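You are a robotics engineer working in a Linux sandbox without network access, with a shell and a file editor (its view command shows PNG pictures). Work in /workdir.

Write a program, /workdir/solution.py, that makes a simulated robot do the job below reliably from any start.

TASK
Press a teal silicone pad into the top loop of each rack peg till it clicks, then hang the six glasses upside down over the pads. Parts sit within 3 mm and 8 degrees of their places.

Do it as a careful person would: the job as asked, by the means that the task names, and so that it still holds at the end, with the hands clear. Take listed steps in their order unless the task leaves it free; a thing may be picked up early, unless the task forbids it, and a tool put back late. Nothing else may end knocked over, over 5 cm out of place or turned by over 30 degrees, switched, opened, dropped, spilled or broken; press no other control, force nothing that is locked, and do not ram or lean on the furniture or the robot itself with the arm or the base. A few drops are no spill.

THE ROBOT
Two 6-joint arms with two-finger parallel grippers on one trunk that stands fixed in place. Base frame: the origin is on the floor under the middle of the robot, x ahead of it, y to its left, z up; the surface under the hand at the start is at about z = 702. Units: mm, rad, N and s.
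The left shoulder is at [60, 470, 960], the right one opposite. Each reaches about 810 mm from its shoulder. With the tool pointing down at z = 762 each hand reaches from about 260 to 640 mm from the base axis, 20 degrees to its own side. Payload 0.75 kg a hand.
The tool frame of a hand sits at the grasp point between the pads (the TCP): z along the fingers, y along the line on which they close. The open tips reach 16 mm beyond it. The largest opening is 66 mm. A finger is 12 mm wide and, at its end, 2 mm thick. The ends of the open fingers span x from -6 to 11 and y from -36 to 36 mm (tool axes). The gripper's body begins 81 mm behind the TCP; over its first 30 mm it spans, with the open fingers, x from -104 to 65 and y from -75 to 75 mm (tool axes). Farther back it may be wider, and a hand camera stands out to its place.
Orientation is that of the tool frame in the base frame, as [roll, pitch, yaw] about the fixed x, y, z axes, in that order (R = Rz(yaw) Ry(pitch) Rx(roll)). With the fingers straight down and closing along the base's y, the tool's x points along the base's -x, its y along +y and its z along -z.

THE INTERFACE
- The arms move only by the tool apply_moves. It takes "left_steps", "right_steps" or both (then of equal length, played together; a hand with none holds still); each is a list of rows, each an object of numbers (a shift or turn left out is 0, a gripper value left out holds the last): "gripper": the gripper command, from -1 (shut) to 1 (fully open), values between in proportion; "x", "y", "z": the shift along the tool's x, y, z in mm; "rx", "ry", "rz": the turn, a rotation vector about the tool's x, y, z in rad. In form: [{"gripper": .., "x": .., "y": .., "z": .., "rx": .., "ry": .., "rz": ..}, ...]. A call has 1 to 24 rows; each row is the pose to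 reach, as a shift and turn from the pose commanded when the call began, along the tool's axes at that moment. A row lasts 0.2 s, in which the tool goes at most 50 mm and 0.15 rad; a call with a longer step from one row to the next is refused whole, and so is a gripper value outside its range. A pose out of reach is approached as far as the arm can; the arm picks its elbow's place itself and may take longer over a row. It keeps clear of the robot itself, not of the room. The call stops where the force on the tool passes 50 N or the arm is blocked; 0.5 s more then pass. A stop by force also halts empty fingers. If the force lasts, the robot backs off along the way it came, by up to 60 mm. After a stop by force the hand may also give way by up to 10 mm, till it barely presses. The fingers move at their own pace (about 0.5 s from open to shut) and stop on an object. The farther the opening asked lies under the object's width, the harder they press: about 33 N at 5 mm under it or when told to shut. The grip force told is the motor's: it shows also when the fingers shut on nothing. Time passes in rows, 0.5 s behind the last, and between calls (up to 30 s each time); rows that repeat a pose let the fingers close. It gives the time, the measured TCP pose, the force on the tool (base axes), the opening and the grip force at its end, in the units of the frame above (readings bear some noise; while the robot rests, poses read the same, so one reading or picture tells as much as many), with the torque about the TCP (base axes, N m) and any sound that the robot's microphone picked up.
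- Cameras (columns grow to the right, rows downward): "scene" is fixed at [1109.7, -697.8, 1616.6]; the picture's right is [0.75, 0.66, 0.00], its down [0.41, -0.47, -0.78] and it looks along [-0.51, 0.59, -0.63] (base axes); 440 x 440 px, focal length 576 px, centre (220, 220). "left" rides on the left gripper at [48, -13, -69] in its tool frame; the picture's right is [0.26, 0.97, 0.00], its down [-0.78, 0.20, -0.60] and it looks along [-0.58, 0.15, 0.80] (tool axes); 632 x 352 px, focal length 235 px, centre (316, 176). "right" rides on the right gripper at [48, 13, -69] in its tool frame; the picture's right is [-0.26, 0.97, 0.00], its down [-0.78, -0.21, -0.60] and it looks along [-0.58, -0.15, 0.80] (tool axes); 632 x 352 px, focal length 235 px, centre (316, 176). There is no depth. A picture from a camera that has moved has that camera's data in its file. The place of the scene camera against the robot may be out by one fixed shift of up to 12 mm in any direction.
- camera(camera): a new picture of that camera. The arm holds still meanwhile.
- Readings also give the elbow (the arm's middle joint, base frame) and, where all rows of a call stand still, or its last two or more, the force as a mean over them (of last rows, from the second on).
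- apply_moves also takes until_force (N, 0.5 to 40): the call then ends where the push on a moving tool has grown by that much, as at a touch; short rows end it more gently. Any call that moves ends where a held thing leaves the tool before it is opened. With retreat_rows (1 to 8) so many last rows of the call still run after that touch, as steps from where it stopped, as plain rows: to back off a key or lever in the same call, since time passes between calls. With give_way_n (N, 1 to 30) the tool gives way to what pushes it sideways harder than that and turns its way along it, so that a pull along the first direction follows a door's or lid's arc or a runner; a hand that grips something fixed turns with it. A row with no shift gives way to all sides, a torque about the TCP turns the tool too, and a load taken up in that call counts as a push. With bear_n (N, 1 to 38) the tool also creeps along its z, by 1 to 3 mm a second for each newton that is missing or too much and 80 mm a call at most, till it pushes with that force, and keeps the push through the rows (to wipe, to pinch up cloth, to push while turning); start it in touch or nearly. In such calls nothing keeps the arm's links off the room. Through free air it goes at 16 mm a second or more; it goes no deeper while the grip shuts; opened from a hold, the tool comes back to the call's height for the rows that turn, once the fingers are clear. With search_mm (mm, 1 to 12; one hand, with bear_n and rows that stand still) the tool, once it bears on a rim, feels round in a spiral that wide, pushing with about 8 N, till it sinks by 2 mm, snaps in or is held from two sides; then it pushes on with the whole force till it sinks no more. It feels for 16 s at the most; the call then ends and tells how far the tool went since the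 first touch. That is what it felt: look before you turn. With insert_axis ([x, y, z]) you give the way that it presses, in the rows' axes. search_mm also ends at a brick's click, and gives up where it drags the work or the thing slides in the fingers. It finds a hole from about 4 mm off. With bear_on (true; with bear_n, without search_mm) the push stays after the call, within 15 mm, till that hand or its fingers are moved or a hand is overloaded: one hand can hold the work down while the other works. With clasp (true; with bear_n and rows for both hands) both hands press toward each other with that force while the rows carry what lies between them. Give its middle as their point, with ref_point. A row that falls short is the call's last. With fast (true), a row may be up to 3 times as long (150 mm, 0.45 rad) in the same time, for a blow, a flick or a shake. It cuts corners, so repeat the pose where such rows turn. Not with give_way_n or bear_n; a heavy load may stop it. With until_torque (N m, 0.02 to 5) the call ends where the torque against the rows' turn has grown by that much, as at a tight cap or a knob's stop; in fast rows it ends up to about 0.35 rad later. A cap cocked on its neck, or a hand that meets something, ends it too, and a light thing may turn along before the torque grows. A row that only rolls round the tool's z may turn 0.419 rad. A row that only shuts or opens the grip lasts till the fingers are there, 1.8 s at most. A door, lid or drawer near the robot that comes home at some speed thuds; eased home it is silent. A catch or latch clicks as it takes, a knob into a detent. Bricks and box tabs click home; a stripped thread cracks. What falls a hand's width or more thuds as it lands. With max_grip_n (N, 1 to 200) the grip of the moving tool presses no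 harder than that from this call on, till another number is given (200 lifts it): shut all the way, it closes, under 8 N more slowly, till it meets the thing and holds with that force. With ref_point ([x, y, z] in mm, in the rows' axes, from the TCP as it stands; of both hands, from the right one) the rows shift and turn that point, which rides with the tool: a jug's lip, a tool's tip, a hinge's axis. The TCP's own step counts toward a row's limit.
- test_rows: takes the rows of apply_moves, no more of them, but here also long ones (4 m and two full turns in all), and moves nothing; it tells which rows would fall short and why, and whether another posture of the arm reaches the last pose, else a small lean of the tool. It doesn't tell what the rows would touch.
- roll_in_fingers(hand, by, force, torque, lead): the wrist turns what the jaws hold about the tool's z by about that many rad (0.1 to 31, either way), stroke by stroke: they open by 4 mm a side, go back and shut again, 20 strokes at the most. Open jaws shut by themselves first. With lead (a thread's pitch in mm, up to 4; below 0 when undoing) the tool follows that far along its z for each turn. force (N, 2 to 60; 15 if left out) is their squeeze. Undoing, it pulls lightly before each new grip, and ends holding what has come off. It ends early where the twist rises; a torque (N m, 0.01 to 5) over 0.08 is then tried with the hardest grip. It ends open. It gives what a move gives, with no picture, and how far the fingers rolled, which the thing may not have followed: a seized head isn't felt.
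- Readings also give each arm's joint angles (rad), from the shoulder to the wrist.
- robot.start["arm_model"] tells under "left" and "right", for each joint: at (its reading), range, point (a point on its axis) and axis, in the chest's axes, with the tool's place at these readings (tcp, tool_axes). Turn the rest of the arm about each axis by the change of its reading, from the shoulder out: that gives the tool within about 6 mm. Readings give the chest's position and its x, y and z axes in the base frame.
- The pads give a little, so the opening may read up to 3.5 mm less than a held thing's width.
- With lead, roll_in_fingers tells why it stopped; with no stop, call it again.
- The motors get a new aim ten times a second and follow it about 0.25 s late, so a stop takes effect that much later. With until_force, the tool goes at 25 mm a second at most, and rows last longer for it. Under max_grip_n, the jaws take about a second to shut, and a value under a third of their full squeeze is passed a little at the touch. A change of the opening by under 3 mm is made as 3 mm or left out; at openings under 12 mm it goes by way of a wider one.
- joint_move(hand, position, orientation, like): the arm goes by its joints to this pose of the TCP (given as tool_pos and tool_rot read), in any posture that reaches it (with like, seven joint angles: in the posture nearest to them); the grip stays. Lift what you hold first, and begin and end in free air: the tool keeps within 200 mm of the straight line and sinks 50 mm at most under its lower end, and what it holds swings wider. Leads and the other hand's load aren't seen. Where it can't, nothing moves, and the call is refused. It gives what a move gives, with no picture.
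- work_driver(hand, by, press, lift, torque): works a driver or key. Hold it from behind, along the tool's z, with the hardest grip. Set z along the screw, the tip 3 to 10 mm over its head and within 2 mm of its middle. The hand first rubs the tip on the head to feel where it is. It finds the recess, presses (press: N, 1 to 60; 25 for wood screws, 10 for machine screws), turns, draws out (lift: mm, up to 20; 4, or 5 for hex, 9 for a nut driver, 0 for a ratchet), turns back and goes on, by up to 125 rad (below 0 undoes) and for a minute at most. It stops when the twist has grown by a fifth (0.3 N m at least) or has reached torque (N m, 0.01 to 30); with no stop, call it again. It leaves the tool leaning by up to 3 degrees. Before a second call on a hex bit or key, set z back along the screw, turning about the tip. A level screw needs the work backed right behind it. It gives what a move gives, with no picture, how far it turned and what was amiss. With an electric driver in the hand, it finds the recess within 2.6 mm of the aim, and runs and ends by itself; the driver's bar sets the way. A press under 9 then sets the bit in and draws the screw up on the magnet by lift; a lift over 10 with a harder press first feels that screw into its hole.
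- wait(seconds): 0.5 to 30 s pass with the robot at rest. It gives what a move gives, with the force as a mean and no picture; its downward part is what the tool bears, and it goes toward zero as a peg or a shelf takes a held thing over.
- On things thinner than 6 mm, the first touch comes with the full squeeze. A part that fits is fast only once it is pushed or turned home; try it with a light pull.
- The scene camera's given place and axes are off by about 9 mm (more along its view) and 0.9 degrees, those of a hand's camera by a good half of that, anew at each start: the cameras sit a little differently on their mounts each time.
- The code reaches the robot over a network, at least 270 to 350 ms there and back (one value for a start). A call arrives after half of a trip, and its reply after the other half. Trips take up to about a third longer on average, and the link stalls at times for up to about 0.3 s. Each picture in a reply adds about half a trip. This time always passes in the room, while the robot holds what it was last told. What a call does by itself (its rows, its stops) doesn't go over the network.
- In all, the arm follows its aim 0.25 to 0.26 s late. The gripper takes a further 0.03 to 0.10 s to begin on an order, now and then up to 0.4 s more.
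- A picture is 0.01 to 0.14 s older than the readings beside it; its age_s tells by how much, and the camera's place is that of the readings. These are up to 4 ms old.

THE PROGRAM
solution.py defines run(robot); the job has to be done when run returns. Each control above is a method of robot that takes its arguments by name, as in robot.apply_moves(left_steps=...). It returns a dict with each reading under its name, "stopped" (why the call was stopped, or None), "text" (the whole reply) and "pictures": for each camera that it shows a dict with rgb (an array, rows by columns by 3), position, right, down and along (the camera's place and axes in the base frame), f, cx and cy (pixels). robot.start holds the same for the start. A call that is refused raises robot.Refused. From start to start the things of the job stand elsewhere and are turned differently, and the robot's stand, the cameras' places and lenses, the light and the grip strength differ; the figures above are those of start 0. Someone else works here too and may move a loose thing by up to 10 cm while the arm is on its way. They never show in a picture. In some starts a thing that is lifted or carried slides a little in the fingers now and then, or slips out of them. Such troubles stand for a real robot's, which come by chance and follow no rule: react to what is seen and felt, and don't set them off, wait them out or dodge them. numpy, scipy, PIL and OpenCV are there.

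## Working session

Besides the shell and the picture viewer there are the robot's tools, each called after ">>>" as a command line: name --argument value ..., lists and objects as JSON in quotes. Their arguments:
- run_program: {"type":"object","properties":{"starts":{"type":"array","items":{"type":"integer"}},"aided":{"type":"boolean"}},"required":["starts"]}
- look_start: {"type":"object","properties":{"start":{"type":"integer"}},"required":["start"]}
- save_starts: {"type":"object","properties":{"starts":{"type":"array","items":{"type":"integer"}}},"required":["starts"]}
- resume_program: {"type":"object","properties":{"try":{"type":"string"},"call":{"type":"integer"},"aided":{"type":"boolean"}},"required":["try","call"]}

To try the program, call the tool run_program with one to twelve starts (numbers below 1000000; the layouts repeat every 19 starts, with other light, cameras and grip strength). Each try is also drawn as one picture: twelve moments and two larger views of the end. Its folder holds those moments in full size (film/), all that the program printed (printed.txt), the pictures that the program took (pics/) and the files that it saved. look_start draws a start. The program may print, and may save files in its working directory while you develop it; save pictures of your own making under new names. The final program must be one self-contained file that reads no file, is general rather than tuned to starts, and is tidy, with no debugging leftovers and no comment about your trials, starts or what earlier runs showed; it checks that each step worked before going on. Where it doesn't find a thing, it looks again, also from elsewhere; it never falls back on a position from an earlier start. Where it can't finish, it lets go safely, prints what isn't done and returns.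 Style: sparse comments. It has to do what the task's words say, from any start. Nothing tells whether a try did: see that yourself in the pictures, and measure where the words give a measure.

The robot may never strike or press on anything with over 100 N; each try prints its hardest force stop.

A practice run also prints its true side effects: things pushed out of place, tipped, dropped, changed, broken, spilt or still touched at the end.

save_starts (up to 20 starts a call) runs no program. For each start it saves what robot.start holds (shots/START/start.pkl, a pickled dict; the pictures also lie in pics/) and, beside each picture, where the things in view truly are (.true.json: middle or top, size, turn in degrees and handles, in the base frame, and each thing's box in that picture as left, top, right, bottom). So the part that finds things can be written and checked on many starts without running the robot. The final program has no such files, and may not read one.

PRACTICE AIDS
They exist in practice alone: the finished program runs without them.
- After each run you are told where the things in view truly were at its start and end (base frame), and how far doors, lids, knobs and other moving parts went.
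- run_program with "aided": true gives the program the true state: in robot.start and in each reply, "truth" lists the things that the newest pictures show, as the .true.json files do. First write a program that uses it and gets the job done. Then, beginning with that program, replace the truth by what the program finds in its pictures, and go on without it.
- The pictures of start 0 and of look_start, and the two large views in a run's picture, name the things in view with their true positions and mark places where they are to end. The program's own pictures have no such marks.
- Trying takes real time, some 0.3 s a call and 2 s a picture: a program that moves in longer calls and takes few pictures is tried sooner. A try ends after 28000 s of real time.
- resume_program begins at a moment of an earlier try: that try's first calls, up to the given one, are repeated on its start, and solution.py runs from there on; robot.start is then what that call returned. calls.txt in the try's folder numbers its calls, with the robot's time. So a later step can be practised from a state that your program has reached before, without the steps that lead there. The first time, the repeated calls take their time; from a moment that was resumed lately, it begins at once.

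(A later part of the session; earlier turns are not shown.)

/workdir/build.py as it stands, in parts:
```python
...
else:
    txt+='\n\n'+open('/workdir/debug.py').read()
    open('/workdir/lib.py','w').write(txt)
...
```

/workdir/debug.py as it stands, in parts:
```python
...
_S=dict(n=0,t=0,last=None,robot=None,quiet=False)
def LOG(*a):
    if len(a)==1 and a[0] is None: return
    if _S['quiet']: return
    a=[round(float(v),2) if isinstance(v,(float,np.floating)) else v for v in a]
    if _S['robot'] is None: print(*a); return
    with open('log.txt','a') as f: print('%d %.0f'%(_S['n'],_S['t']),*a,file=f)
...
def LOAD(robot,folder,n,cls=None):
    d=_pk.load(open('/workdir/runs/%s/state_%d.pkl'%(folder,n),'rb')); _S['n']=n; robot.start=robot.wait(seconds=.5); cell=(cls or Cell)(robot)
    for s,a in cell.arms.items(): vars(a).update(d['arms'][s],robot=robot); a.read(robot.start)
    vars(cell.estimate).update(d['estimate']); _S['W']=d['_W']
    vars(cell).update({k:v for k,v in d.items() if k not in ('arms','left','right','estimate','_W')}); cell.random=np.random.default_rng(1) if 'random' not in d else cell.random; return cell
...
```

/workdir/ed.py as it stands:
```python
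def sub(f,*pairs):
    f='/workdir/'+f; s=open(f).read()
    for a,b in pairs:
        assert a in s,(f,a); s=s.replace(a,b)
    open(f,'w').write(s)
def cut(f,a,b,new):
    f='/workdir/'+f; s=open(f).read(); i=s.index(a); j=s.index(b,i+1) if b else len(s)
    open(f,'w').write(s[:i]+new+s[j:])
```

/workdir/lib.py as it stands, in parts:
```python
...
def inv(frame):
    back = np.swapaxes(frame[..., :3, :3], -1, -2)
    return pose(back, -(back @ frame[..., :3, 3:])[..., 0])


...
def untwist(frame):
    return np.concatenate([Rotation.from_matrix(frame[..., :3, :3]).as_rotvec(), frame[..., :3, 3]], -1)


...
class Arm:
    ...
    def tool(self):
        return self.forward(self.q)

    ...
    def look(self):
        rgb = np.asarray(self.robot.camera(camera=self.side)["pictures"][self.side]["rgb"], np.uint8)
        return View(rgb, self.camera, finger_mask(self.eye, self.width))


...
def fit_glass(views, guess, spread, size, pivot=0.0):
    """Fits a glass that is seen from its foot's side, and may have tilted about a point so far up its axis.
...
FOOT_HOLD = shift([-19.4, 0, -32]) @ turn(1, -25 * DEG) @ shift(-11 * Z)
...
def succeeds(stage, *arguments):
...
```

>>> run_program --starts '[13,9,100,101,102,103,105,106,107,110]' --aided true

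```text
start 13: the program ran to its end; ended at 1902 s after 844 calls; force stops 0; side effects: none; picture: runs/099_start13/film.png
truly, at the start (base frame, mm): embossed glass middle [332.0, 488.0, 757.0], turned -32.0 degrees; embossed glass middle [673.0, 448.0, 757.0], turned -94.0 degrees; embossed glass middle [351.0, 362.0, 757.0], turned -69.0 degrees; embossed glass middle [348.0, 231.0, 757.0], turned -150.0 degrees; embossed glass middle [572.0, 375.0, 757.0], turned 95.0 degrees; embossed glass middle [683.0, 254.0, 757.0], turned -83.0 degrees; silicone pad middle [514.0, -230.0, 714.0], turned 104.0 degrees; silicone pad middle [573.0, -60.0, 714.0], turned -149.0 degrees; silicone pad middle [375.0, -251.0, 714.0], turned 134.0 degrees; silicone pad middle [396.0, 32.0, 714.0], turned 84.0 degrees; silicone pad middle [432.0, -67.0, 714.0], turned 12.0 degrees; silicone pad middle [516.0, -118.0, 714.0], turned 171.0 degrees; glass rack middle [536.0, 110.0, 818.0], turned -79.0 degrees; drip tray middle [536.0, 110.0, 713.0], turned -79.0 degrees; folded paper middle [574.0, -187.0, 711.0], its own corners [[564.0, -125.0, 719.0], [577.0, -251.0, 706.0], [584.0, -250.0, 706.0], [570.0, -124.0, 719.0]], 100% lying open; tea box flap middle [572.0, -287.0, 784.0], turned to 143.0 degrees (shut 0.0, open 160.0)
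truly, at the end (base frame, mm): embossed glass middle [603.0, 99.0, 838.0], turned -163.0 degrees; embossed glass middle [483.0, 200.0, 838.0], turned -168.0 degrees; embossed glass middle [477.0, 108.0, 838.0], turned 23.0 degrees; embossed glass middle [609.0, 192.0, 838.0], turned -116.0 degrees; embossed glass middle [597.0, 9.0, 838.0], turned 84.0 degrees; embossed glass middle [471.0, 17.0, 838.0], turned 66.0 degrees; tea box flap middle [569.0, -284.0, 770.0], turned to 143.0 degrees (shut 0.0, open 160.0); crisp box middle [537.0, -438.0, 729.0], turned -100.0 degrees
truly, parts that move: tea box flap turns from 0 (shut) to 160 (open) degrees: 143 at the start, 143 to 143 on the way, 143 at the end; left table drawer slides from 0 (shut) to 440 (open) mm: 38.2 at the start, 38.2 to 38.2 on the way, 38.2 at the end; bottle flip cap turns from 0 (shut) to 150 (open) degrees: 131 at the start, 131 to 131 on the way, 131 at the end

start 9: the program ran to its end; ended at 3176 s after 1449 calls; force stops 0; side effects: none; picture: runs/099_start9/film.png
truly, at the start (base frame, mm): embossed glass middle [459.0, 292.0, 764.0], turned -23.0 degrees; embossed glass middle [584.0, 236.0, 764.0], turned -82.0 degrees; embossed glass middle [435.0, 168.0, 764.0], turned -66.0 degrees; embossed glass middle [403.0, -25.0, 764.0], turned -168.0 degrees; embossed glass middle [708.0, 176.0, 764.0], turned 45.0 degrees; embossed glass middle [639.0, 39.0, 764.0], turned 82.0 degrees; silicone pad middle [406.0, -121.0, 720.0], turned 60.0 degrees; silicone pad middle [400.0, -209.0, 720.0], turned -142.0 degrees; silicone pad middle [198.0, -437.0, 720.0], turned -70.0 degrees; silicone pad middle [461.0, -389.0, 720.0], turned -159.0 degrees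; silicone pad middle [387.0, -373.0, 720.0], turned 40.0 degrees; silicone pad middle [374.0, -303.0, 720.0], turned -49.0 degrees; glass rack middle [560.0, -154.0, 826.0], turned -97.0 degrees; drip tray middle [560.0, -154.0, 719.0], turned -97.0 degrees
truly, at the end (base frame, mm): embossed glass middle [644.0, -176.0, 847.0], turned 146.0 degrees; embossed glass middle [677.0, -87.0, 847.0], turned -67.0 degrees; embossed glass middle [526.0, -131.0, 847.0], turned -19.0 degrees; embossed glass middle [614.0, -261.0, 847.0], turned -127.0 degrees; embossed glass middle [683.0, 339.0, 750.0], turned 22.0 degrees; embossed glass middle [645.0, 42.0, 750.0], turned 140.0 degrees; silicone pad middle [557.0, -42.0, 882.0], turned -152.0 degrees; silicone pad middle [492.0, -218.0, 882.0], turned 29.0 degrees; folded paper middle [502.0, -448.0, 717.0], its own corners [[513.0, -386.0, 724.0], [485.0, -509.0, 712.0], [492.0, -511.0, 712.0], [518.0, -387.0, 724.0]], 100% lying open; folded paper middle [541.0, -504.0, 715.0], its own corners [[566.0, -447.0, 712.0], [510.0, -558.0, 719.0], [517.0, -561.0, 719.0], [571.0, -449.0, 712.0]], 100% lying open; folded paper middle [558.0, -489.0, 719.0], its own corners [[500.0, -469.0, 717.0], [580.0, -517.0, 717.0], [594.0, -483.0, 715.0], [502.0, -464.0, 717.0]], 100% lying open
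truly, parts that move: left table drawer slides from 0 (shut) to 440 (open) mm: 60.2 at the start, 60.2 to 60.2 on the way, 60.2 at the end; tea box flap turns from 0 (shut) to 160 (open) degrees: 109.4 at the start, 109.4 to 109.4 on the way, 109.4 at the end
Broke off a step: a glass wasn't found
Broke off a step: a glass wasn't found
Not done: 2 glasses aren't hung

start 100: the program ran to its end; ended at 1728 s after 772 calls; force stops 0; side effects: none; picture: runs/099_start100/film.png
truly, at the start (base frame, mm): embossed glass middle [338.0, 382.0, 760.0], turned -51.0 degrees; embossed glass middle [445.0, 406.0, 760.0], turned -40.0 degrees; embossed glass middle [374.0, 209.0, 760.0], turned -25.0 degrees; embossed glass middle [564.0, 245.0, 760.0], turned 26.0 degrees; embossed glass middle [613.0, 392.0, 760.0], turned 177.0 degrees; embossed glass middle [683.0, 274.0, 760.0], turned -176.0 degrees; silicone pad middle [438.0, -33.0, 716.0], turned 43.0 degrees; silicone pad middle [620.0, -156.0, 716.0], turned 8.0 degrees; silicone pad middle [318.0, -181.0, 716.0], turned -61.0 degrees; silicone pad middle [529.0, -166.0, 716.0], turned 99.0 degrees; silicone pad middle [589.0, -231.0, 716.0], turned 113.0 degrees; silicone pad middle [531.0, -259.0, 716.0], turned 123.0 degrees; glass rack middle [573.0, 38.0, 823.0], turned -74.0 degrees; drip tray middle [573.0, 38.0, 716.0], turned -74.0 degrees; folded paper middle [636.0, -255.0, 714.0], its own corners [[621.0, -194.0, 721.0], [644.0, -318.0, 709.0], [651.0, -317.0, 709.0], [627.0, -193.0, 721.0]], 100% lying open
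truly, at the end (base frame, mm): embossed glass middle [643.0, 38.0, 843.0], turned 179.0 degrees; embossed glass middle [515.0, 33.0, 843.0], turned -14.0 degrees; embossed glass middle [640.0, 132.0, 843.0], turned 126.0 degrees; embossed glass middle [647.0, -54.0, 843.0], turned -92.0 degrees; embossed glass middle [512.0, 127.0, 843.0], turned -162.0 degrees; embossed glass middle [519.0, -59.0, 843.0], turned 101.0 degrees
truly, parts that move: bottle flip cap turns from 0 (shut) to 150 (open) degrees: 133.4 at the start, 133.4 to 133.4 on the way, 133.4 at the end; tea box flap turns from 0 (shut) to 160 (open) degrees: 110.3 at the start, 110.3 to 110.3 on the way, 110.3 at the end

start 101: the program ran to its end; ended at 5239 s after 2343 calls; force stops 0; side effects: glass broken; picture: runs/099_start101/film.png
truly, at the start (base frame, mm): embossed glass middle [402.0, 429.0, 760.0], turned -114.0 degrees; embossed glass middle [506.0, 563.0, 760.0], turned -70.0 degrees; embossed glass middle [433.0, 274.0, 760.0], turned 77.0 degrees; embossed glass middle [570.0, 280.0, 760.0], turned 38.0 degrees; embossed glass middle [592.0, 422.0, 760.0], turned 63.0 degrees; embossed glass middle [763.0, 236.0, 760.0], turned 87.0 degrees; silicone pad middle [488.0, -210.0, 716.0], turned -108.0 degrees; silicone pad middle [448.0, 93.0, 716.0], turned 14.0 degrees; silicone pad middle [393.0, -197.0, 716.0], turned 87.0 degrees; silicone pad middle [583.0, -144.0, 716.0], turned 146.0 degrees; silicone pad middle [457.0, -8.0, 716.0], turned 178.0 degrees; silicone pad middle [553.0, -226.0, 716.0], turned -79.0 degrees; glass rack middle [609.0, 81.0, 823.0], turned -80.0 degrees; drip tray middle [609.0, 81.0, 716.0], turned -80.0 degrees
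truly, at the end (base frame, mm): embossed glass middle [7174.0, 1061.0, -60033.0], turned -83.0 degrees; embossed glass middle [665.0, 66.0, 843.0], turned -143.0 degrees; embossed glass middle [539.0, 85.0, 843.0], turned -121.0 degrees; embossed glass middle [651.0, -26.0, 843.0], turned 118.0 degrees; embossed glass middle [679.0, 160.0, 843.0], turned 79.0 degrees; embossed glass middle [1108.0, -226.0, 747.0], turned -70.0 degrees; silicone pad middle [524.0, -8.0, 878.0], turned 169.0 degrees; silicone pad middle [550.0, 179.0, 878.0], turned 60.0 degrees; tea box flap middle [653.0, -367.0, 784.0], turned to 144.7 degrees (shut 0.0, open 160.0); crisp box middle [592.0, -468.0, 730.0], turned -101.0 degrees
truly, parts that move: tea box flap turns from 0 (shut) to 160 (open) degrees: 144.7 at the start, 144.7 to 144.7 on the way, 144.7 at the end; left table drawer slides from 0 (shut) to 440 (open) mm: 78.6 at the start, 78.6 to 78.6 on the way, 78.6 at the end
Broke off a step: a glass wasn't found
Broke off a step: a glass wasn't found
Not done: 2 glasses aren't hung

start 102: the program ran to its end; ended at 2689 s after 1204 calls; force stops 0; side effects: none; picture: runs/099_start102/film.png
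truly, at the start (base frame, mm): embossed glass middle [473.0, 445.0, 747.0], turned 47.0 degrees; embossed glass middle [676.0, 390.0, 747.0], turned -178.0 degrees; embossed glass middle [382.0, 210.0, 747.0], turned 95.0 degrees; embossed glass middle [612.0, 133.0, 747.0], turned 13.0 degrees; embossed glass middle [651.0, 253.0, 747.0], turned 76.0 degrees; embossed glass middle [533.0, 236.0, 747.0], turned 7.0 degrees; silicone pad middle [541.0, -317.0, 703.0], turned 0.0 degrees; silicone pad middle [436.0, -158.0, 703.0], turned 127.0 degrees; silicone pad middle [285.0, -168.0, 703.0], turned -75.0 degrees; silicone pad middle [459.0, -297.0, 703.0], turned -115.0 degrees; silicone pad middle [443.0, -237.0, 703.0], turned -88.0 degrees; silicone pad middle [550.0, -384.0, 703.0], turned -99.0 degrees; glass rack middle [578.0, -60.0, 810.0], turned -83.0 degrees
truly, at the end (base frame, mm): embossed glass middle [508.0, -69.0, 830.0], turned -70.0 degrees; embossed glass middle [636.0, -165.0, 830.0], turned 69.0 degrees; embossed glass middle [638.0, -72.0, 830.0], turned 42.0 degrees; embossed glass middle [512.0, 24.0, 830.0], turned 3.0 degrees; embossed glass middle [507.0, -162.0, 830.0], turned -116.0 degrees; embossed glass middle [640.0, 22.0, 830.0], turned 88.0 degrees
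truly, parts that move: tea box flap turns from 0 (shut) to 160 (open) degrees: 119.5 at the start, 119.5 to 119.5 on the way, 119.5 at the end; left table drawer slides from 0 (shut) to 440 (open) mm: 76.9 at the start, 76.9 to 76.9 on the way, 76.9 at the end

start 103: the program ran to its end; ended at 2169 s after 991 calls; force stops 0; side effects: none; picture: runs/099_start103/film.png
truly, at the start (base frame, mm): embossed glass middle [556.0, 451.0, 760.0], turned -65.0 degrees; embossed glass middle [459.0, 261.0, 760.0], turned 118.0 degrees; embossed glass middle [428.0, 99.0, 760.0], turned 76.0 degrees; embossed glass middle [547.0, 104.0, 760.0], turned 19.0 degrees; embossed glass middle [719.0, 215.0, 760.0], turned -128.0 degrees; embossed glass middle [579.0, 281.0, 760.0], turned 80.0 degrees; silicone pad middle [470.0, -442.0, 716.0], turned 95.0 degrees; silicone pad middle [509.0, -303.0, 716.0], turned -15.0 degrees; silicone pad middle [220.0, -248.0, 716.0], turned -40.0 degrees; silicone pad middle [390.0, -19.0, 716.0], turned -170.0 degrees; silicone pad middle [388.0, -291.0, 716.0], turned 103.0 degrees; silicone pad middle [457.0, -390.0, 716.0], turned -6.0 degrees; glass rack middle [550.0, -115.0, 823.0], turned -89.0 degrees; drip tray middle [550.0, -115.0, 716.0], turned -89.0 degrees
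truly, at the end (base frame, mm): embossed glass middle [497.0, -115.0, 843.0], turned 27.0 degrees; embossed glass middle [622.0, -143.0, 843.0], turned 9.0 degrees; embossed glass middle [641.0, -48.0, 843.0], turned 6.0 degrees; embossed glass middle [516.0, -22.0, 843.0], turned -12.0 degrees; embossed glass middle [477.0, -207.0, 843.0], turned -132.0 degrees; embossed glass middle [602.0, -233.0, 843.0], turned -140.0 degrees; folded paper middle [534.0, -415.0, 714.0], its own corners [[536.0, -352.0, 721.0], [525.0, -477.0, 709.0], [533.0, -478.0, 709.0], [541.0, -352.0, 721.0]], 100% lying open
truly, parts that move: tea box flap turns from 0 (shut) to 160 (open) degrees: 122 at the start, 122 to 122 on the way, 122 at the end; left table drawer slides from 0 (shut) to 440 (open) mm: 0 at the start, 0 to 0 on the way, 0 at the end

start 105: the program ran to its end; ended at 1754 s after 778 calls; force stops 0; side effects: none; picture: runs/099_start105/film.png
truly, at the start (base frame, mm): embossed glass middle [374.0, 408.0, 751.0], turned -100.0 degrees; embossed glass middle [483.0, 389.0, 751.0], turned -54.0 degrees; embossed glass middle [373.0, 155.0, 751.0], turned -68.0 degrees; embossed glass middle [503.0, 240.0, 751.0], turned 36.0 degrees; embossed glass middle [645.0, 448.0, 751.0], turned 47.0 degrees; embossed glass middle [652.0, 301.0, 751.0], turned 125.0 degrees; silicone pad middle [395.0, -20.0, 707.0], turned 86.0 degrees; silicone pad middle [444.0, -307.0, 707.0], turned -135.0 degrees; silicone pad middle [348.0, -147.0, 707.0], turned 157.0 degrees; silicone pad middle [509.0, -147.0, 707.0], turned 121.0 degrees; silicone pad middle [443.0, -72.0, 707.0], turned 106.0 degrees; silicone pad middle [472.0, -220.0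, 707.0], turned 3.0 degrees; glass rack middle [561.0, 56.0, 813.0], turned -80.0 degrees; drip tray middle [561.0, 56.0, 706.0], turned -80.0 degrees
truly, at the end (base frame, mm): embossed glass middle [631.0, 38.0, 834.0], turned -139.0 degrees; embossed glass middle [503.0, 41.0, 834.0], turned -4.0 degrees; embossed glass middle [634.0, 133.0, 834.0], turned 13.0 degrees; embossed glass middle [630.0, -55.0, 834.0], turned 123.0 degrees; embossed glass middle [505.0, 135.0, 834.0], turned -4.0 degrees; embossed glass middle [501.0, -52.0, 834.0], turned 117.0 degrees; crisp box middle [549.0, -493.0, 722.0], turned -101.0 degrees
truly, parts that move: tea box flap turns from 0 (shut) to 160 (open) degrees: 155.1 at the start, 155.1 to 155.1 on the way, 155.1 at the end; left table drawer slides from 0 (shut) to 440 (open) mm: 64.4 at the start, 64.4 to 64.4 on the way, 64.4 at the end

start 106: the program ran to its end; ended at 1553 s after 702 calls; force stops 0; side effects: none; picture: runs/099_start106/film.png
truly, at the start (base frame, mm): embossed glass middle [374.0, 344.0, 765.0], turned 13.0 degrees; embossed glass middle [484.0, 480.0, 765.0], turned 41.0 degrees; embossed glass middle [411.0, 224.0, 765.0], turned 152.0 degrees; embossed glass middle [538.0, 189.0, 765.0], turned 22.0 degrees; embossed glass middle [731.0, 272.0, 765.0], turned 90.0 degrees; embossed glass middle [628.0, 191.0, 765.0], turned 89.0 degrees; silicone pad middle [441.0, -390.0, 721.0], turned -172.0 degrees; silicone pad middle [388.0, -39.0, 721.0], turned -12.0 degrees; silicone pad middle [332.0, -385.0, 721.0], turned -34.0 degrees; silicone pad middle [484.0, -301.0, 721.0], turned 178.0 degrees; silicone pad middle [535.0, -239.0, 721.0], turned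 91.0 degrees; silicone pad middle [389.0, -174.0, 721.0], turned -17.0 degrees; glass rack middle [557.0, -36.0, 828.0], turned -84.0 degrees; drip tray middle [557.0, -36.0, 721.0], turned -84.0 degrees
truly, at the end (base frame, mm): embossed glass middle [612.0, -39.0, 848.0], turned 98.0 degrees; embossed glass middle [484.0, -46.0, 848.0], turned -69.0 degrees; embossed glass middle [606.0, 56.0, 848.0], turned -51.0 degrees; embossed glass middle [617.0, -130.0, 848.0], turned 161.0 degrees; embossed glass middle [488.0, -137.0, 848.0], turned -56.0 degrees; embossed glass middle [478.0, 49.0, 848.0], turned -20.0 degrees; crisp box middle [503.0, -582.0, 737.0], turned -105.0 degrees; folded paper middle [565.0, -336.0, 719.0], its own corners [[562.0, -273.0, 726.0], [561.0, -399.0, 713.0], [568.0, -399.0, 713.0], [567.0, -273.0, 726.0]], 100% lying open
truly, parts that move: tea box flap turns from 0 (shut) to 160 (open) degrees: 107 at the start, 107 to 107 on the way, 107 at the end; left table drawer slides from 0 (shut) to 440 (open) mm: 78.1 at the start, 78.1 to 78.1 on the way, 78.1 at the end

start 107: the program ran to its end; ended at 1899 s after 862 calls; force stops 0; side effects: none; picture: runs/099_start107/film.png
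truly, at the start (base frame, mm): embossed glass middle [375.0, 415.0, 748.0], turned -102.0 degrees; embossed glass middle [510.0, 428.0, 748.0], turned -69.0 degrees; embossed glass middle [401.0, 299.0, 748.0], turned 99.0 degrees; embossed glass middle [557.0, 191.0, 748.0], turned 30.0 degrees; embossed glass middle [520.0, 316.0, 748.0], turned -84.0 degrees; embossed glass middle [758.0, 328.0, 748.0], turned -66.0 degrees; silicone pad middle [624.0, -192.0, 704.0], turned -137.0 degrees; silicone pad middle [509.0, -183.0, 704.0], turned 108.0 degrees; silicone pad middle [404.0, -7.0, 704.0], turned 83.0 degrees; silicone pad middle [584.0, -353.0, 704.0], turned 80.0 degrees; silicone pad middle [450.0, -90.0, 704.0], turned -59.0 degrees; silicone pad middle [476.0, -311.0, 704.0], turned -98.0 degrees; glass rack middle [593.0, 11.0, 811.0], turned -78.0 degrees
truly, at the end (base frame, mm): embossed glass middle [663.0, 7.0, 831.0], turned -134.0 degrees; embossed glass middle [662.0, 102.0, 831.0], turned -159.0 degrees; embossed glass middle [535.0, 7.0, 831.0], turned -17.0 degrees; embossed glass middle [533.0, 103.0, 831.0], turned 50.0 degrees; embossed glass middle [663.0, -85.0, 831.0], turned 111.0 degrees; embossed glass middle [535.0, -85.0, 831.0], turned 48.0 degrees
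truly, parts that move: tea box flap turns from 0 (shut) to 160 (open) degrees: 134.4 at the start, 134.4 to 134.4 on the way, 134.4 at the end; bottle flip cap turns from 0 (shut) to 150 (open) degrees: 141 at the start, 141 to 141 on the way, 141 at the end

start 110: the program crashed; ended at 122 s after 56 calls; force stops 0; side effects: none; picture: runs/099_start110/film.png
truly, at the start (base frame, mm): embossed glass middle [374.0, 353.0, 750.0], turned -90.0 degrees; embossed glass middle [483.0, 402.0, 750.0], turned -63.0 degrees; embossed glass middle [394.0, 201.0, 750.0], turned -129.0 degrees; embossed glass middle [548.0, 200.0, 750.0], turned 7.0 degrees; embossed glass middle [626.0, 347.0, 750.0], turned -157.0 degrees; embossed glass middle [653.0, 201.0, 750.0], turned 111.0 degrees; silicone pad middle [564.0, -206.0, 706.0], turned 81.0 degrees; silicone pad middle [450.0, -174.0, 706.0], turned -151.0 degrees; silicone pad middle [317.0, -108.0, 706.0], turned -65.0 degrees; silicone pad middle [446.0, -9.0, 706.0], turned 32.0 degrees; silicone pad middle [486.0, -283.0, 706.0], turned 22.0 degrees; silicone pad middle [542.0, -272.0, 706.0], turned 96.0 degrees
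truly, at the end (base frame, mm): embossed glass middle [374.0, 353.0, 750.0], turned -90.0 degrees; embossed glass middle [483.0, 402.0, 750.0], turned -63.0 degrees; embossed glass middle [394.0, 201.0, 750.0], turned -129.0 degrees; embossed glass middle [548.0, 200.0, 750.0], turned 7.0 degrees; embossed glass middle [626.0, 347.0, 750.0], turned -157.0 degrees; embossed glass middle [653.0, 201.0, 750.0], turned 111.0 degrees; silicone pad middle [564.0, -206.0, 706.0], turned 81.0 degrees; silicone pad middle [450.0, -174.0, 706.0], turned -151.0 degrees; silicone pad middle [317.0, -108.0, 706.0], turned -65.0 degrees; silicone pad middle [446.0, -9.0, 706.0], turned 32.0 degrees; silicone pad middle [486.0, -283.0, 706.0], turned 22.0 degrees; silicone pad middle [542.0, -272.0, 706.0], turned 96.0 degrees; glass rack middle [599.0, -12.0, 812.0], turned -79.0 degrees; drip tray middle [599.0, -12.0, 706.0], turned -79.0 degrees
Traceback (most recent call last):
  File "solution.py", line 2066, in run
    def run(robot): _run(Spy(robot))
                    ~~~~^^^^^^^^^^^^
  File "solution.py", line 1998, in run
    succeeds(work, cell)
    ~~~~~~~~^^^^^^^^^^^^
  File "solution.py", line 1978, in succeeds
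    stage(*arguments)
    ~~~~~^^^^^^^^^^^^
  File "solution.py", line 1988, in work
    LOG(gauge(cell))
        ~~~~~^^^^^^
  File "solution.py", line 2036, in gauge
    t=[x for x in (t['things'] if isinstance(t,dict) else t) if x['name']=='glass rack'][0]; _S['W']=cell.rack@inv(pose(turn(2,(t['yaw']+90)*DEG),(*t['centre'][:2],t['foot_top_z'][0]))); LOG('gauge',_S['W'][:3,3],heading_of(_S['W'][:3,0])/DEG,'size',t['size'][0]/2.62)
      ~~~~~~~~~~~~~~~~~~~~~~~~~~~~~~~~~~~~~~~~~~~~~~~~~~~~~~~~~~~~~~~~~~~~~~~~~~~~~~~~~~^^^
IndexError: list index out of range
```

```bash
cd /workdir && python - <<'E'
from ed import *
sub('debug.py',("t=[x for x in (t['things'] if isinstance(t,dict) else t) if x['name']=='glass rack'][0];","t=_S['rack'][0];"))
E
./F 099 | grep -v "slide:" | cut -c1-110 | uniq -f2 | head -90; grep -a FINAL runs/099*/log.txt | sed 's/\[\[.*\]\]//' | cut -c1-80; python t/press.py 099 | tail -9
```

```text
== 099_start100
257 570 FAILED a pad has moved
769 1726 END [0.42 0.39 1.01 1.19 0.82 0.39]
== 099_start101
433 907 ! stopped in row 7 (right hand): the held thing left the tool; the commanded pose is now the measured 
433 907 FAILED the right arm was stopped in row 7 (right hand): the held thing left the tool; the commanded po
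741 1612 ! stopped in row 17 (right hand): the held thing left the tool; the commanded pose is now the measure
741 1612 FAILED the right arm was stopped in row 17 (right hand): the held thing left the tool; the commanded 
821 1814 FAILED a glass wasn't found
906 2002 ! stopped in row 7 (right hand): the held thing left the tool; the commanded pose is now the measured
906 2002 FAILED the right arm was stopped in row 7 (right hand): the held thing left the tool; the commanded p
985 2198 FAILED a glass wasn't found
1065 2380 ! stopped in row 1 (right hand): the held thing left the tool; the commanded pose is now the measure
1065 2380 FAILED the right arm was stopped in row 1 (right hand): the held thing left the tool; the commanded 
1143 2572 FAILED a glass wasn't found
1225 2755 ! stopped in row 19 (right hand): the held thing left the tool; the commanded pose is now the measur
1225 2755 FAILED the right arm was stopped in row 19 (right hand): the held thing left the tool; the commanded
1309 2963 FAILED a glass wasn't found
1390 3144 ! stopped in row 18 (right hand): the held thing left the tool; the commanded pose is now the measur
1390 3144 FAILED the right arm was stopped in row 18 (right hand): the held thing left the tool; the commanded
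1455 3294 FAILED a glass wasn't found
2340 5237 END [0.26 0.49 0.97 1.27]
== 099_start102
92 214 FAILED a pad has moved
798 1720 ! stopped in row 14 (right hand): the held thing left the tool; the commanded pose is now the measure
798 1720 FAILED the right arm was stopped in row 14 (right hand): the held thing left the tool; the commanded 
912 1983 ! stopped in row 20 (right hand): the held thing left the tool; the commanded pose is now the measure
912 1983 FAILED the right arm was stopped in row 20 (right hand): the held thing left the tool; the commanded 
976 2141 ! stopped in row 23 (left hand): the held thing left the tool; the commanded pose is now the measured
978 2145 FAILED a glass wasn't found
1201 2687 END [0.44 1.81 0.82 0.37 0.99 1.5 ]
== 099_start103
173 386 FAILED the right arm can't reach
831 1785 FAILED the right hand doesn't get hold of a glass
988 2167 END [0.61 0.8 0.85 0.05 1.28 0.3 ]
== 099_start105
775 1752 END [1.5 0.34 0.25 1.09 0.7 0.69]
== 099_start106
699 1552 END [1.27 1.17 1.39 1.54 0.74 0.15]
== 099_start107
680 1460 FAILED the right hand doesn't get hold of a glass
859 1897 END [0.52 0.17 1.11 0.88 0. 0.61]
== 099_start110
668 1483 ! stopped in row 8 (left hand): the held thing left the tool; the commanded pose is now the measured 
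668 1483 FAILED the left arm was stopped in row 8 (left hand): the held thing left the tool; the commanded pos
841 1900 END [0.61 0.97 0.81 1.17 1.38 1.03]
== 099_start9
388 824 FAILED a glass catches on the way to its pad
557 1208 ! stopped in row 5 (left hand): the held thing left the tool; the commanded pose is now the measured 
557 1208 FAILED the left arm was stopped in row 5 (left hand): the held thing left the tool; the commanded pos
627 1364 ! stopped in row 5 (left hand): the held thing left the tool; the commanded pose is now the measured 
627 1364 FAILED the left arm was stopped in row 5 (left hand): the held thing left the tool; the commanded pos
691 1512 FAILED a glass wasn't found
1446 3174 END [0.73 1.12 1.1 0.55]
runs/099_start100/log.txt:772 1726 FINAL  max 2.41 tilts 180
runs/099_start101/log.txt:2343 5237 FINAL 4 [{'name': 'glass rack', 'centre': [6
runs/099_start102/log.txt:1204 2687 FINAL  max 2.51 tilts 180
runs/099_start103/log.txt:991 2167 FINAL  max 1.24 tilts 180
runs/099_start105/log.txt:778 1752 FINAL  max 2.52 tilts 180
runs/099_start106/log.txt:702 1552 FINAL  max 2.25 tilts 180
runs/099_start107/log.txt:862 1897 FINAL  max 1.88 tilts 180
runs/099_start13/log.txt:844 1900 FINAL  max 2.59 tilts 180
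runs/099_start9/log.txt:1449 3174 FINAL 4 [{'name': 'glass rack', 'centre': [587
099_start100 0:26(-0.3) 1:26(-0.6) 2:26(-0.3) 3:19(-0.1) 4:26(+0.5) 5:5(+0.6)
099_start101 0:12(-0.7) 1:19X(+0.1) 1:19(-0.2) 2:12(+0.5) 3:19X(+0.1) 3:26(-0.6) 4:12(+0.3) 5:5(-1.0)
099_start102 0:19X(-0.6) 0:26(+0.1) 1:26X(-1.0) 1:26(+0.3) 2:19X(-0.7) 2:26(+0.0) 3:19X(-1.1) 3:33(-0.4) 4:26X(+0.9) 4:26(+0.2) 5:19X(+0.3) 5:33(+0.8)
099_start103 0:5(+1.4) 1:12(+0.3) 2:5(+0.5) 3:5(-0.0) 4:12(-0.2) 5:5(+0.0)
099_start105 0:33(+0.4) 1:19(-0.2) 2:5(+0.1) 3:19(+0.1) 4:26(+1.0) 5:5(+0.8)
099_start106 0:5(+0.0) 1:12(-0.5) 2:5(-0.3) 3:12(+0.5) 4:5(-0.2) 5:5(-0.1)
099_start107 0:19(-1.0) 1:33(-0.1) 2:19(-0.8) 3:19(-0.1) 4:26(+0.1) 5:39(+1.2)
099_start13 0:26(+0.8) 1:26(-0.5) 2:39X(-1.4) 2:19(-0.2) 3:26(+0.4) 4:26(+1.6) 5:12(+0.8)
099_start9 0:26(+0.4) 1:26(-0.2) 2:19(-0.7) 3:26(+0.3) 4:26(-1.1) 5:26(+0.8)
```

```bash
cd /workdir && ./L 099_start101 | awk '$1>=395 && $1<=1070' | grep -v "true\|TRUEOFF\|rim\|by pads\|settle\|foot\|drop\|nudged" | cut -c1-150 | head -120
```

```text
395 829 touch [0.52 2.45 4.31]
398 835 touch [1.03 -1.35 4.16]
399 837 push 5 [1.92 -0.66 2.38] [0.7 0.1 10.8] 32.4
400 839 ! None snap
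403 844 touch [-1.14 -0.05 6.39]
404 846 push 5 [-1.1 0.04 2.65] [-0.4 -0.8 7.1] 32.7
408 852 lies [0.13 2.62 0.01 -0.33 0.34 3.59]
408 852 glass [399.5 424. 710.69] left lean 4.01
417 870 pinch 3.9
417 870 handover 280.0 120.0 170 90.0 15.0 0.38 [0.22 0.69 2.49 1.75 1.77 -1.68] [1.08 0.84 1.27 1.25 0.62 -1.03]
419 880 offered 3.9
430 901 at [-0.12 0.07 -0.21 -1.58 0.33 0.17]
433 907 ! stopped in row 7 (right hand): the held thing left the tool; the commanded pose is now the measured one None
433 907 FAILED the right arm was stopped in row 7 (right hand): the held thing left the tool; the commanded pose is now the measured one
435 912 find [21, 140, 142, 35]
485 1026 grainy [[750.0, 230.0, 0.72], [570.0, 270.0, 0.7], [590.0, 420.0, 0.68], [370.0, 200.0, 0.68], [500.0, 550.0, 0.65], [710.0, -410.0, 0.33], [
489 1035 lying [379.31 173.3 -97.86 0.93] [377.85 171.75 -91.3 0.98] [377.64 171.55 -92.87 0.97] [376.16 172.83 80.14 0.93] [376.47 187.1 55.53 0.8 ]
490 1035 lying [376.5 172.47 80.85 0.94] [378.67 171.7 -93.07 0.99] [378.21 175.56 -91.25 0.93] [376.17 172.84 80.19 0.94] [376.01 187.25 -47.28 0.81]
490 1035 survey 18 pads [] glasses [[430.0, 271.0], [588.0, 418.0], [566.0, 277.0], [504.0, 559.0], [760.0, 230.0]]
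490 1035 hang 1 0.0 14.92 0.72
494 1050 hung [-4.28 -16.96 -1.62] [-0.65 -0.18] 0.13 off None
495 1053 glass [504.5 559. 708.92] left lean 4.01
505 1072 pinch 3.9
505 1072 handover 280.0 120.0 205 90.0 15.0 0.43 [0.23 0.54 2.53 1.77 1.75 1.65] [1.07 0.79 1.25 1.24 0.7 -0.84]
508 1085 offered 3.9
517 1102 at [-0.16 -0.01 -0.07 -0.34 0.27 -0.24]
520 1109 hang 1 0.0 14.92 0.72
525 1127 held [-0.47 -1.76 0.02 0.7 -0.03 -1.97] 0.43 63.2
531 1141 down [1. 0.52 -2.07] -7.0 [-1.4 -1.4 9.6]
532 1141 held [0.21 -2.37 0.06 2.28 0.41 -4.74] 0.44 63.2
532 1141 off [-0.41 -0.25 -0. ]
538 1151 hung [0.71 -0.68 2.35] [0.02 -0.25] 0.55 off [0.08 0.25]
539 1155 glass [429.5 271. 708.92] left lean 4.01
549 1174 pinch 3.9
549 1174 handover 320.0 120.0 170 70.0 15.0 0.34 [0.19 0.78 1.96 1.46 1.81 1.97] [1.05 0.86 1.31 1.77 0.54 -0.8 ]
552 1187 offered 3.9
562 1206 at [0.17 -0.19 -0.47 -0.46 0.68 -0.19]
565 1213 hang 4 0.0 14.55 0.65
570 1232 held [1.52 -0.47 -0.01 -2.87 0.36 -1.94] 0.55 61.2
570 1232 hang 4 -1.25 12.05 0.66
572 1234 held [1.9 -0.42 -0.01 -2.82 0.61 -1.46] 0.58 61.2
577 1246 down [1.53 1.39 0.3 ] -5.0 [-1.4 0.8 10.9]
578 1246 held [1.73 -1.5 -0.05 -2.98 0.53 -2.43] 0.6 61.0
578 1246 off [-0.56 -1.02 -0.01]
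585 1258 hung [-0.3 0.46 1.56] [0.11 -0.35] 0.59 off [-0.05 0.49]
586 1262 glass [588.5 418. 708.92] left lean 4.01
597 1284 pinch 3.5
597 1284 handover 320.0 120.0 170 70.0 15.0 0.35 [0.19 0.78 1.96 1.46 1.81 1.98] [1.05 0.87 1.32 1.89 0.6 -0.75]
600 1297 offered 3.5
611 1318 at [0.33 0.34 -0.13 1.22 -0.43 -0.26]
614 1325 hang 0 23.75 5.0 0.53
619 1342 held [1.4 2.99 -0. -1.03 0.34 0.81] 0.55 62.1
623 1352 down [-0.48 1.14 2.04] -3.0 [3. 0.1 4.5]
624 1352 held [1.72 2.93 -0.02 -0.85 0.48 0.77] 0.54 62.1
624 1352 off [-0.45 0.64 -0. ]
635 1369 hung [-0.26 1.8 0.75] [0.04 -0.43] 0.5 off [-0.75 -1.96]
638 1377 at [-0.12 -0.18 0.14 -0.06 0.38 -0.18]
640 1378 held [0.06 -0.91 0. 0.41 0.22 0.6 ] 0.51 62.1
648 1392 hung [0.55 -1.51 -1.01] [-0.11 0.2 ] 0.53 off [0.92 0.3 ]
649 1396 glass [566. 277. 708.92] left lean 4.01
659 1416 pinch 2.8
659 1416 handover 320.0 120.0 170 70.0 15.0 0.34 [0.19 0.78 1.96 1.46 1.81 1.97] [1.05 0.86 1.31 1.77 0.54 -0.8 ]
662 1430 offered 2.8
671 1447 at [0.04 -0.13 -0.28 -0.07 0.25 -0.01]
674 1454 hang 2 -25.0 3.74 0.87
679 1471 held [0.41 -0.9 -0.01 1.09 0.26 0.71] 0.53 63.5
683 1481 down [0.5 0.17 1.18] -3.0 [2.1 -0.2 12.4]
684 1481 held [0.22 -1.34 -0.01 0.83 0.26 0.43] 0.51 63.5
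684 1481 off [-0.92 -0.53 -0.01]
690 1491 hung [0.68 -1.34 0.3 ] [-0.45 0.7 ] 0.52 off [0.1 1.26]
691 1495 glass [759.5 230.5 708.92] left lean 50.12
707 1526 pinch 4.6
707 1526 aside [412. 268. 709.] lean 50.05
713 1542 glass [412. 268. 709.] left lean 4.01
715 1547 glass [435.5 293. 709. ] left lean 4.01
723 1560 pinch 2.8
723 1560 handover 320.0 120.0 170 70.0 15.0 0.35 [0.19 0.78 1.96 1.46 1.81 1.98] [1.05 0.87 1.32 1.89 0.6 -0.75]
726 1574 offered 2.8
735 1592 at [0.03 -0.01 0.03 -0.43 -0.3 1.3 ]
738 1599 hang 3 -23.75 5.0 0.59
741 1612 ! stopped in row 17 (right hand): the held thing left the tool; the commanded pose is now the measured one thud
741 1612 FAILED the right arm was stopped in row 17 (right hand): the held thing left the tool; the commanded pose is now the measured one
793 1728 grainy [[420.0, 350.0, 0.73], [370.0, 200.0, 0.68], [460.0, -230.0, 0.57], [400.0, -350.0, 0.46], [320.0, -210.0, 0.43], [720.0, -390.0, 0.37
797 1736 lying [433.86 368.51 -112.51 1.02] [433.9 368.53 -112.64 1.02] [435.32 367.67 59.9 1.1 ] [435.27 367.3 59.88 1.1 ] [428.61 354.46 -39.5 0.89]
798 1736 lying [433.76 369.31 -112.33 1.03] [433.82 368.51 -112.6 1.03] [435.35 367.76 59.9 1.1 ] [435.27 367.81 59.88 1.1 ] [428.71 354.27 2.59 0.89]
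801 1744 lying [377.75 172.42 -92.09 1.01] [378.63 171.89 -92.92 1.01] [380.19 172.47 94.87 0.97] [380.19 172.46 94.91 0.97] [376.87 188.39 -38.47 0.8
802 1744 lying [378.45 171.2 -98.83 0.95] [376.98 172.12 -92.51 1.01] [377.09 172.16 -94.81 0.99] [380.3 172.36 93.93 0.97] [376.16 188.49 -47.93 0.83
802 1744 survey 18 pads [] glasses []
802 1744 hang 3 -23.75 5.0 0.58
807 1763 hung [-1.26 19.64 -1.91] [-0.34 -0.06] 0.22 off None
808 1767 raise left [60.47 60.47 60.47 60.47 53.54 48.83 47.1 48.67 53.24 60.08]
819 1809 raised 4.1
821 1814 FAILED a glass wasn't found
867 1908 grainy [[430.0, 350.0, 0.69], [400.0, 200.0, 0.55], [400.0, -350.0, 0.46], [310.0, -210.0, 0.45], [480.0, -220.0, 0.45], [420.0, -250.0, 0.45
871 1917 lying [438.34 366.24 -125.93 1.01] [434.12 368.64 -112.82 1.02] [435.98 367.95 59.65 1.1 ] [435.79 367.44 60.98 1.09] [430.61 354.54 59.97 0.
872 1917 lying [434.29 368.65 -112.45 1.02] [434.01 368.51 -112.1 1.02] [435.7 367.67 59.43 1.1 ] [435.77 367.51 59.54 1.1 ] [430.87 354.54 -63.84 0.8
872 1917 survey 18 pads [] glasses [[401.0, 192.0]]
872 1917 hang 3 -23.75 5.01 0.6
877 1935 hung [-2.09 18.09 1.17] [-0.22 0.05] 0.22 off None
878 1938 glass [401. 191.5 708.97] left lean 4.01
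888 1960 pinch 2.8
888 1960 handover 280.0 120.0 205 90.0 15.0 0.44 [0.22 0.54 2.53 1.76 1.75 1.66] [1.08 0.77 1.26 1.16 0.64 -0.92]
891 1973 offered 3.0
903 1995 at [0.47 -0.51 0.11 -1.15 0.05 0.29]
906 2002 ! stopped in row 7 (right hand): the held thing left the tool; the commanded pose is now the measured one thud
906 2002 FAILED the right arm was stopped in row 7 (right hand): the held thing left the tool; the commanded pose is now the measured one
959 2121 grainy [[430.0, 350.0, 0.79], [280.0, 310.0, 0.69], [320.0, -220.0, 0.48], [480.0, -220.0, 0.47], [400.0, -350.0, 0.46], [720.0, -390.0, 0.31
963 2130 lying [433.51 367.63 -113.12 1.02] [433.97 368.52 -112.31 1.03] [435.31 367.7 59.91 1.09] [435.5 367.54 59.37 1.09] [430.11 353.89 -119.62 0.
964 2130 lying [434.38 368.82 -112.07 1.03] [434.52 368.83 -111.92 1.03] [435.89 367.76 59. 1.1 ] [435.75 367.51 59.08 1.1 ] [430.62 353.96 77.61 0.87
967 2137 lying [255.8 290.1 -137.49 0.81] [252.99 289.55 -125.77 0.94] [256.16 294.68 46.44 0.83] [252.49 289.67 48.38 0.87] [267.67 300.53 -49.57 0.7
968 2137 lying [253. 289.54 -125.81 0.95] [252.78 289.62 -125.68 0.95] [250.98 288.32 47.22 0.9 ] [250.83 287.93 46.28 0.9 ] [267.28 300.72 -61.55 0.7
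968 2137 survey 18 pads [] glasses []
968 2137 hang 3 -23.75 5.0 0.59
973 2155 hung [-2. 21.08 -0.11] [-0.84 0.11] 0.22 off None
974 2159 raise left [49.18 49.18 49.18 49.18 38.45 30.32 27.26 30.83 39.26 50.12]
983 2193 raised 4.8
985 2198 FAILED a glass wasn't found
1026 2280 grainy [[440.0, 370.0, 0.73], [280.0, 310.0, 0.54], [450.0, -220.0, 0.53], [310.0, -210.0, 0.49], [400.0, -340.0, 0.45], [710.0, -410.0, 0.3
1030 2289 lying [259.96 295.46 -129.76 0.82] [258.33 294.47 -126.41 0.86] [257.54 288.11 58.77 0.87] [256.85 287.98 59.74 0.88] [267.05 300.3 2.55 0.7
1031 2289 lying [253.92 289.78 -125.27 0.99] [253.97 289.67 -125.36 1. ] [252.19 289.22 47.28 0.91] [251.82 288.93 46.6 0.91] [266.66 300.1 -31.77 0.7
```

```bash
cd /workdir && sed -n 1,30p src/f_glass.py; grep -a "SAVED" runs/099_start101/log.txt | awk '{print $4}' | tr '\n' ' '; ./L 099_start101 | awk '$1>=1040 && $1<=1400' | grep "handover\| at \|held\|hang\|pinch" | cut -c1-130; echo; ./L 099_start102 | grep "handover\| at \|held.*6[0-9]\.[0-9]$\| ! st\|hang\|pinch\|raise" | cut -c1-130
```

```text
# ---- Glasses: the origin is the middle of the foot, z points to the mouth

GLASS_HEIGHT, GLASS_RIM, GLASS_BASE = 104.0, 40.3, 11.0
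LYING = 86.5 * DEG


def wall_radius(height):
    return 34.2 + 0.067 * height


def line_field(image, sigma):
    """Rows that give, times (1, cos 2a, sin 2a), how clearly a dark line with its normal at angle a passes a pixel."""
    soft = blur(np.log(image + 12), sigma)
    xx, xy, yy = (cv2.Sobel(soft, cv2.CV_32F, i, 2 - i) * sigma ** 2 / 4 for i in (2, 1, 0))
    return np.dstack([xx + yy, xx - yy, 2 * xy]) / (2 * np.sqrt(xx ** 2 + 2 * xy ** 2 + yy ** 2) + 0.03)[..., None]


def rim_votes(view, corner, shape, step, radius):
    """For a level grid of places: how well a rim there shows in this view, and how much of it isn't hidden."""
    local = inv(view.camera) @ np.c_[[0, step, 0, 0], [step, 0, 0, 0], np.r_[corner, 1]]
    warp = np.c_[FOCAL * np.eye(3)[:, :2], np.r_[CENTRE, 1]] @ local[:3]
    flat, shown = (cv2.warpPerspective(image, warp, shape[::-1], flags=cv2.INTER_LINEAR | cv2.WARP_INVERSE_MAP)
                   for image in (grey(view.rgb), np.float32(~view.hidden)))
    rows, columns = np.ogrid[:shape[0], :shape[1]]
    x, y, height = (view.camera[:3, 3] - corner) / step
    shown *= (np.hypot(rows - x, columns - y) < 1.6 * height) & (warp[2, 0] * columns + warp[2, 1] * rows > -warp[2, 2])
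    shown = cv2.erode(shown, np.ones((5, 5)))
    field = line_field(flat, 1.5 / step) * shown[..., None]
    rows, columns = np.mgrid[-1:1:(2 * int(radius / step) + 5) * 1j, -1:1:(2 * int(radius / step) + 5) * 1j]
    band = np.maximum(1 - np.abs(np.hypot(rows, columns) * (len(rows) // 2) - radius / step), 0)
85 100 113 126 143 156 173 198 226 257 295 320 354 376 408 408 433 539 586 649 691 713 741 821 821 906 985 985 1065 1143 1143 1225 1309 1309 1390 1455 1513 1573 1633 1693 1830 1886 1910 1910 1910 1963 2021 2079 2137 2195 2253 1048 2334 pinch 2.8
1048 2334 handover 320.0 120.0 170 70.0 15.0 0.36 [0.18 0.78 1.96 1.46 1.81 -1.27] [1.05 0.86 1.32 1.83 0.57 -0.78]
1059 2361 at [0.12 -0.2 -0.05 -0.19 -0.55 0.01]
1062 2368 hang 3 -23.75 5.0 0.58
1065 2380 ! stopped in row 1 (right hand): the held thing left the tool; the commanded pose is now the measured one thud, thud
1065 2380 FAILED the right arm was stopped in row 1 (right hand): the held thing left the tool; the commanded pose is now the meas
1126 2513 hang 3 -23.75 5.0 0.59
1191 2663 hang 3 -23.75 5.0 0.59
1207 2705 pinch 3.9
1207 2705 handover 320.0 120.0 170 70.0 15.0 0.36 [0.19 0.78 1.96 1.46 1.81 1.98] [1.05 0.86 1.32 1.83 0.57 -0.78]
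1219 2735 at [0.14 -0.32 0.02 -0.41 0.55 -0.21]
1222 2742 hang 3 -23.75 5.0 0.59
1225 2755 ! stopped in row 19 (right hand): the held thing left the tool; the commanded pose is now the measured one thud, thud
1225 2755 FAILED the right arm was stopped in row 19 (right hand): the held thing left the tool; the commanded pose is now the mea
1292 2903 hang 3 -23.75 5.0 0.59
1357 3054 hang 3 -23.75 5.0 0.59
1373 3095 pinch 3.2
1373 3095 handover 320.0 120.0 170 70.0 15.0 0.36 [0.19 0.78 1.96 1.46 1.81 1.96] [1.05 0.86 1.32 1.82 0.56 -0.78]
1384 3124 at [0.01 0.02 0.04 0.3 -0.7 -0.88]
1387 3131 hang 3 -23.75 5.0 0.59
1390 3144 ! stopped in row 18 (right hand): the held thing left the tool; the commanded pose is now the measured one crash
1390 3144 FAILED the right arm was stopped in row 18 (right hand): the held thing left the tool; the commanded pose is now the mea

587 1221 pinch 2.5
587 1221 handover 280.0 60.0 205 70.0 15.0 0.43 [0.36 0.69 2.07 1.69 1.77 2. ] [1.06 0.65 1.72 2.07 0.7 -0.98]
603 1258 at [0.63 -0.73 -0.07 -1.28 -0.24 -0.12]
606 1265 hang 1 0.0 14.85 0.76
611 1283 held [1.37 -1.82 -0. 1.12 0.74 -1.23] 0.51 62.5
615 1292 held [1.86 -2.53 0. 1.41 1.03 -1.78] 0.53 62.5
639 1338 pinch 3.9
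639 1338 handover 320.0 120.0 170 70.0 15.0 0.33 [0.18 0.82 1.96 1.52 1.83 1.95] [1.07 0.89 1.31 1.7 0.53 -0.87]
651 1369 at [0.03 -0.03 0.08 0.26 0.93 0.35]
654 1376 hang 4 0.0 14.47 0.76
659 1394 held [0.96 2.46 0.01 -1.37 0.27 0.92] 0.64 61.5
663 1403 held [0.76 1.86 0.02 -1.59 0.45 0.36] 0.6 61.5
679 1431 at [0.27 0.02 0.49 1.24 -0.19 -0.56]
681 1433 held [0.07 -0.13 0. 0.67 0.38 0.66] 0.58 62.1
699 1471 pinch 3.9
699 1471 handover 320.0 120.0 170 70.0 15.0 0.28 [0.17 0.82 1.95 1.51 1.83 1.97] [1.07 0.87 1.31 1.59 0.48 -0.9 ]
711 1502 at [0.07 -0.13 -0.17 0.44 -0.66 -0.64]
714 1509 hang 0 25.0 5.18 0.55
719 1527 held [-0.22 1.45 0.03 -1.42 0.32 -1.41] 0.48 61.6
723 1536 held [-0.33 1.39 0.02 -1.41 0.28 -1.37] 0.48 61.6
741 1574 pinch 3.3
741 1574 handover 320.0 120.0 170 70.0 15.0 0.33 [0.18 0.83 1.95 1.51 1.84 -1.21] [1.07 0.88 1.31 1.69 0.53 -0.87]
752 1602 at [0.07 -0.07 0.16 0.01 -0.28 0.78]
755 1609 hang 2 -23.75 4.02 0.94
759 1624 held [-1.14 1.95 -0. -1.01 0.23 0.74] 0.51 61.5
764 1635 held [-1.27 1.13 0. -1.27 0.05 0.47] 0.54 61.5
781 1671 pinch 2.9
781 1671 handover 320.0 120.0 170 70.0 15.0 0.33 [0.18 0.82 1.95 1.52 1.83 -1.23] [1.06 0.89 1.31 1.73 0.55 -0.85]
793 1703 at [-0.03 -0.05 -0.14 -0.13 0.38 0.22]
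796 1710 hang 3 -25.0 5.18 0.56
798 1720 ! stopped in row 14 (right hand): the held thing left the tool; the commanded pose is now the measured one thud
809 1745 hang 3 -25.0 5.18 0.55
826 1787 pinch 3.9
826 1787 handover 280.0 120.0 205 90.0 15.0 0.42 [0.21 0.59 2.53 1.82 1.77 -1.57] [1.1 0.8 1.28 1.13 0.63 -1. ]
838 1818 at [0.2 -0.02 0. -0. -0.47 -0.69]
841 1825 hang 3 -25.0 5.18 0.55
846 1840 held [-0.64 1.78 0. -2.09 0.01 -0.52] 0.63 61.3
851 1851 held [-0.63 0.64 0. -1.87 0.17 -0.96] 0.58 61.3
867 1881 at [-0.07 -0.24 -0.12 -0.17 0.22 -0.92]
869 1883 held [-0.19 -0.95 -0. 1.05 0.19 -0.74] 0.55 62.4
894 1931 pinch 3.1
894 1931 handover 280.0 120.0 205 70.0 15.0 0.37 [0.2 0.68 2.15 1.53 1.83 1.9 ] [1.12 0.78 1.44 1.95 0.58 -0.82]
906 1962 at [-0.23 -0.11 0.03 -0.7 -0.12 0.93]
909 1969 hang 5 23.75 4.02 0.93
912 1983 ! stopped in row 20 (right hand): the held thing left the tool; the commanded pose is now the measured one None
963 2088 hang 5 23.75 4.02 0.94
968 2108 raise left [60.47 60.47 60.47 60.47 53.54 48.83 47.1 48.67 53.24 60.08]
976 2141 ! stopped in row 23 (left hand): the held thing left the tool; the commanded pose is now the measured one None
976 2141 raised 0.0
1025 2240 hang 5 23.75 4.02 0.94
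1030 2259 raise left [49.18 49.18 49.18 49.18 38.45 30.32 27.26 30.83 39.26 50.12]
1039 2296 raised 3.4
1051 2321 hang 5 23.75 4.02 0.94
1065 2355 pinch 3.6
1065 2355 handover 320.0 120.0 170 70.0 15.0 0.33 [0.17 0.83 1.95 1.51 1.83 2.02] [1.26 0.89 1.37 -2.22 0.56 0.86]
1079 2392 at [-0.1 -0.34 -0.12 0.31 0.63 -0.65]
1082 2399 hang 5 23.75 4.02 0.94
1087 2416 held [0.51 -2.1 0.01 1.75 0.45 -1.29] 0.56 62.7
1092 2427 held [0.39 -3.11 0.01 1.86 0.58 -1.72] 0.56 62.5
1101 2444 at [0.23 -0.09 -0.5 -0.89 0.23 -1.16]
1103 2446 held [0.4 -0.79 0.03 0.19 0.47 -0.99] 0.52 62.1
1112 2464 hang 1 18.75 1.73 0.78
1117 2479 hang 4 -18.75 1.73 0.78
1123 2497 hang 0 25.0 5.18 0.55
1129 2515 hang 2 -23.75 4.02 0.94
1133 2526 hang 3 -25.0 5.18 0.55
1138 2542 hang 5 23.75 4.02 0.94
```

```bash
cd /workdir && sed -n '735,742p' runs/099_start101/calls.txt; cat > t/e32.py <<'E'
FROM=('099_start101',713)
def _run(robot):
    cell=LOAD(robot,*FROM); arm=cell.right; arm.glass=FOOT_HOLD; cell.glasses=[]; cell.at_work='left'
    f0=arm.follow
    def probe():
        v=arm.look(); seen,q=fit_glass([v],arm.tool@arm.glass,(.03,.06,.001,2,.3,1.5),cell.size); arm.glass=inv(arm.tool)@seen
        LOG('q',arm.q,'g in glass',-(arm.tool@FOOT_HOLD)[2,:3],'w',arm.width,untwist(inv(FOOT_HOLD)@arm.glass)*[57,57,57,1,1,1],q)
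    def follow(path,loaded=False,rest=2,width=None):
        for i in range(0,len(path),3):
            f0(path[i:i+3]); probe()
    arm.follow=follow; probe(); r=robot.wait(seconds=1); LOG(r['right_grip_force'],r['right_force'])
    succeeds(go_over_peg,cell,3,FOOT_HOLD,120)
E
python build.py t/e32.py
```

```text
735 1592.4 s apply_moves
736 1594.2 s apply_moves
737 1596.1 s apply_moves
738 1599.3 s apply_moves
739 1603.6 s apply_moves
740 1607.8 s apply_moves
741 1612.3 s apply_moves
742 1616.2 s apply_moves
```

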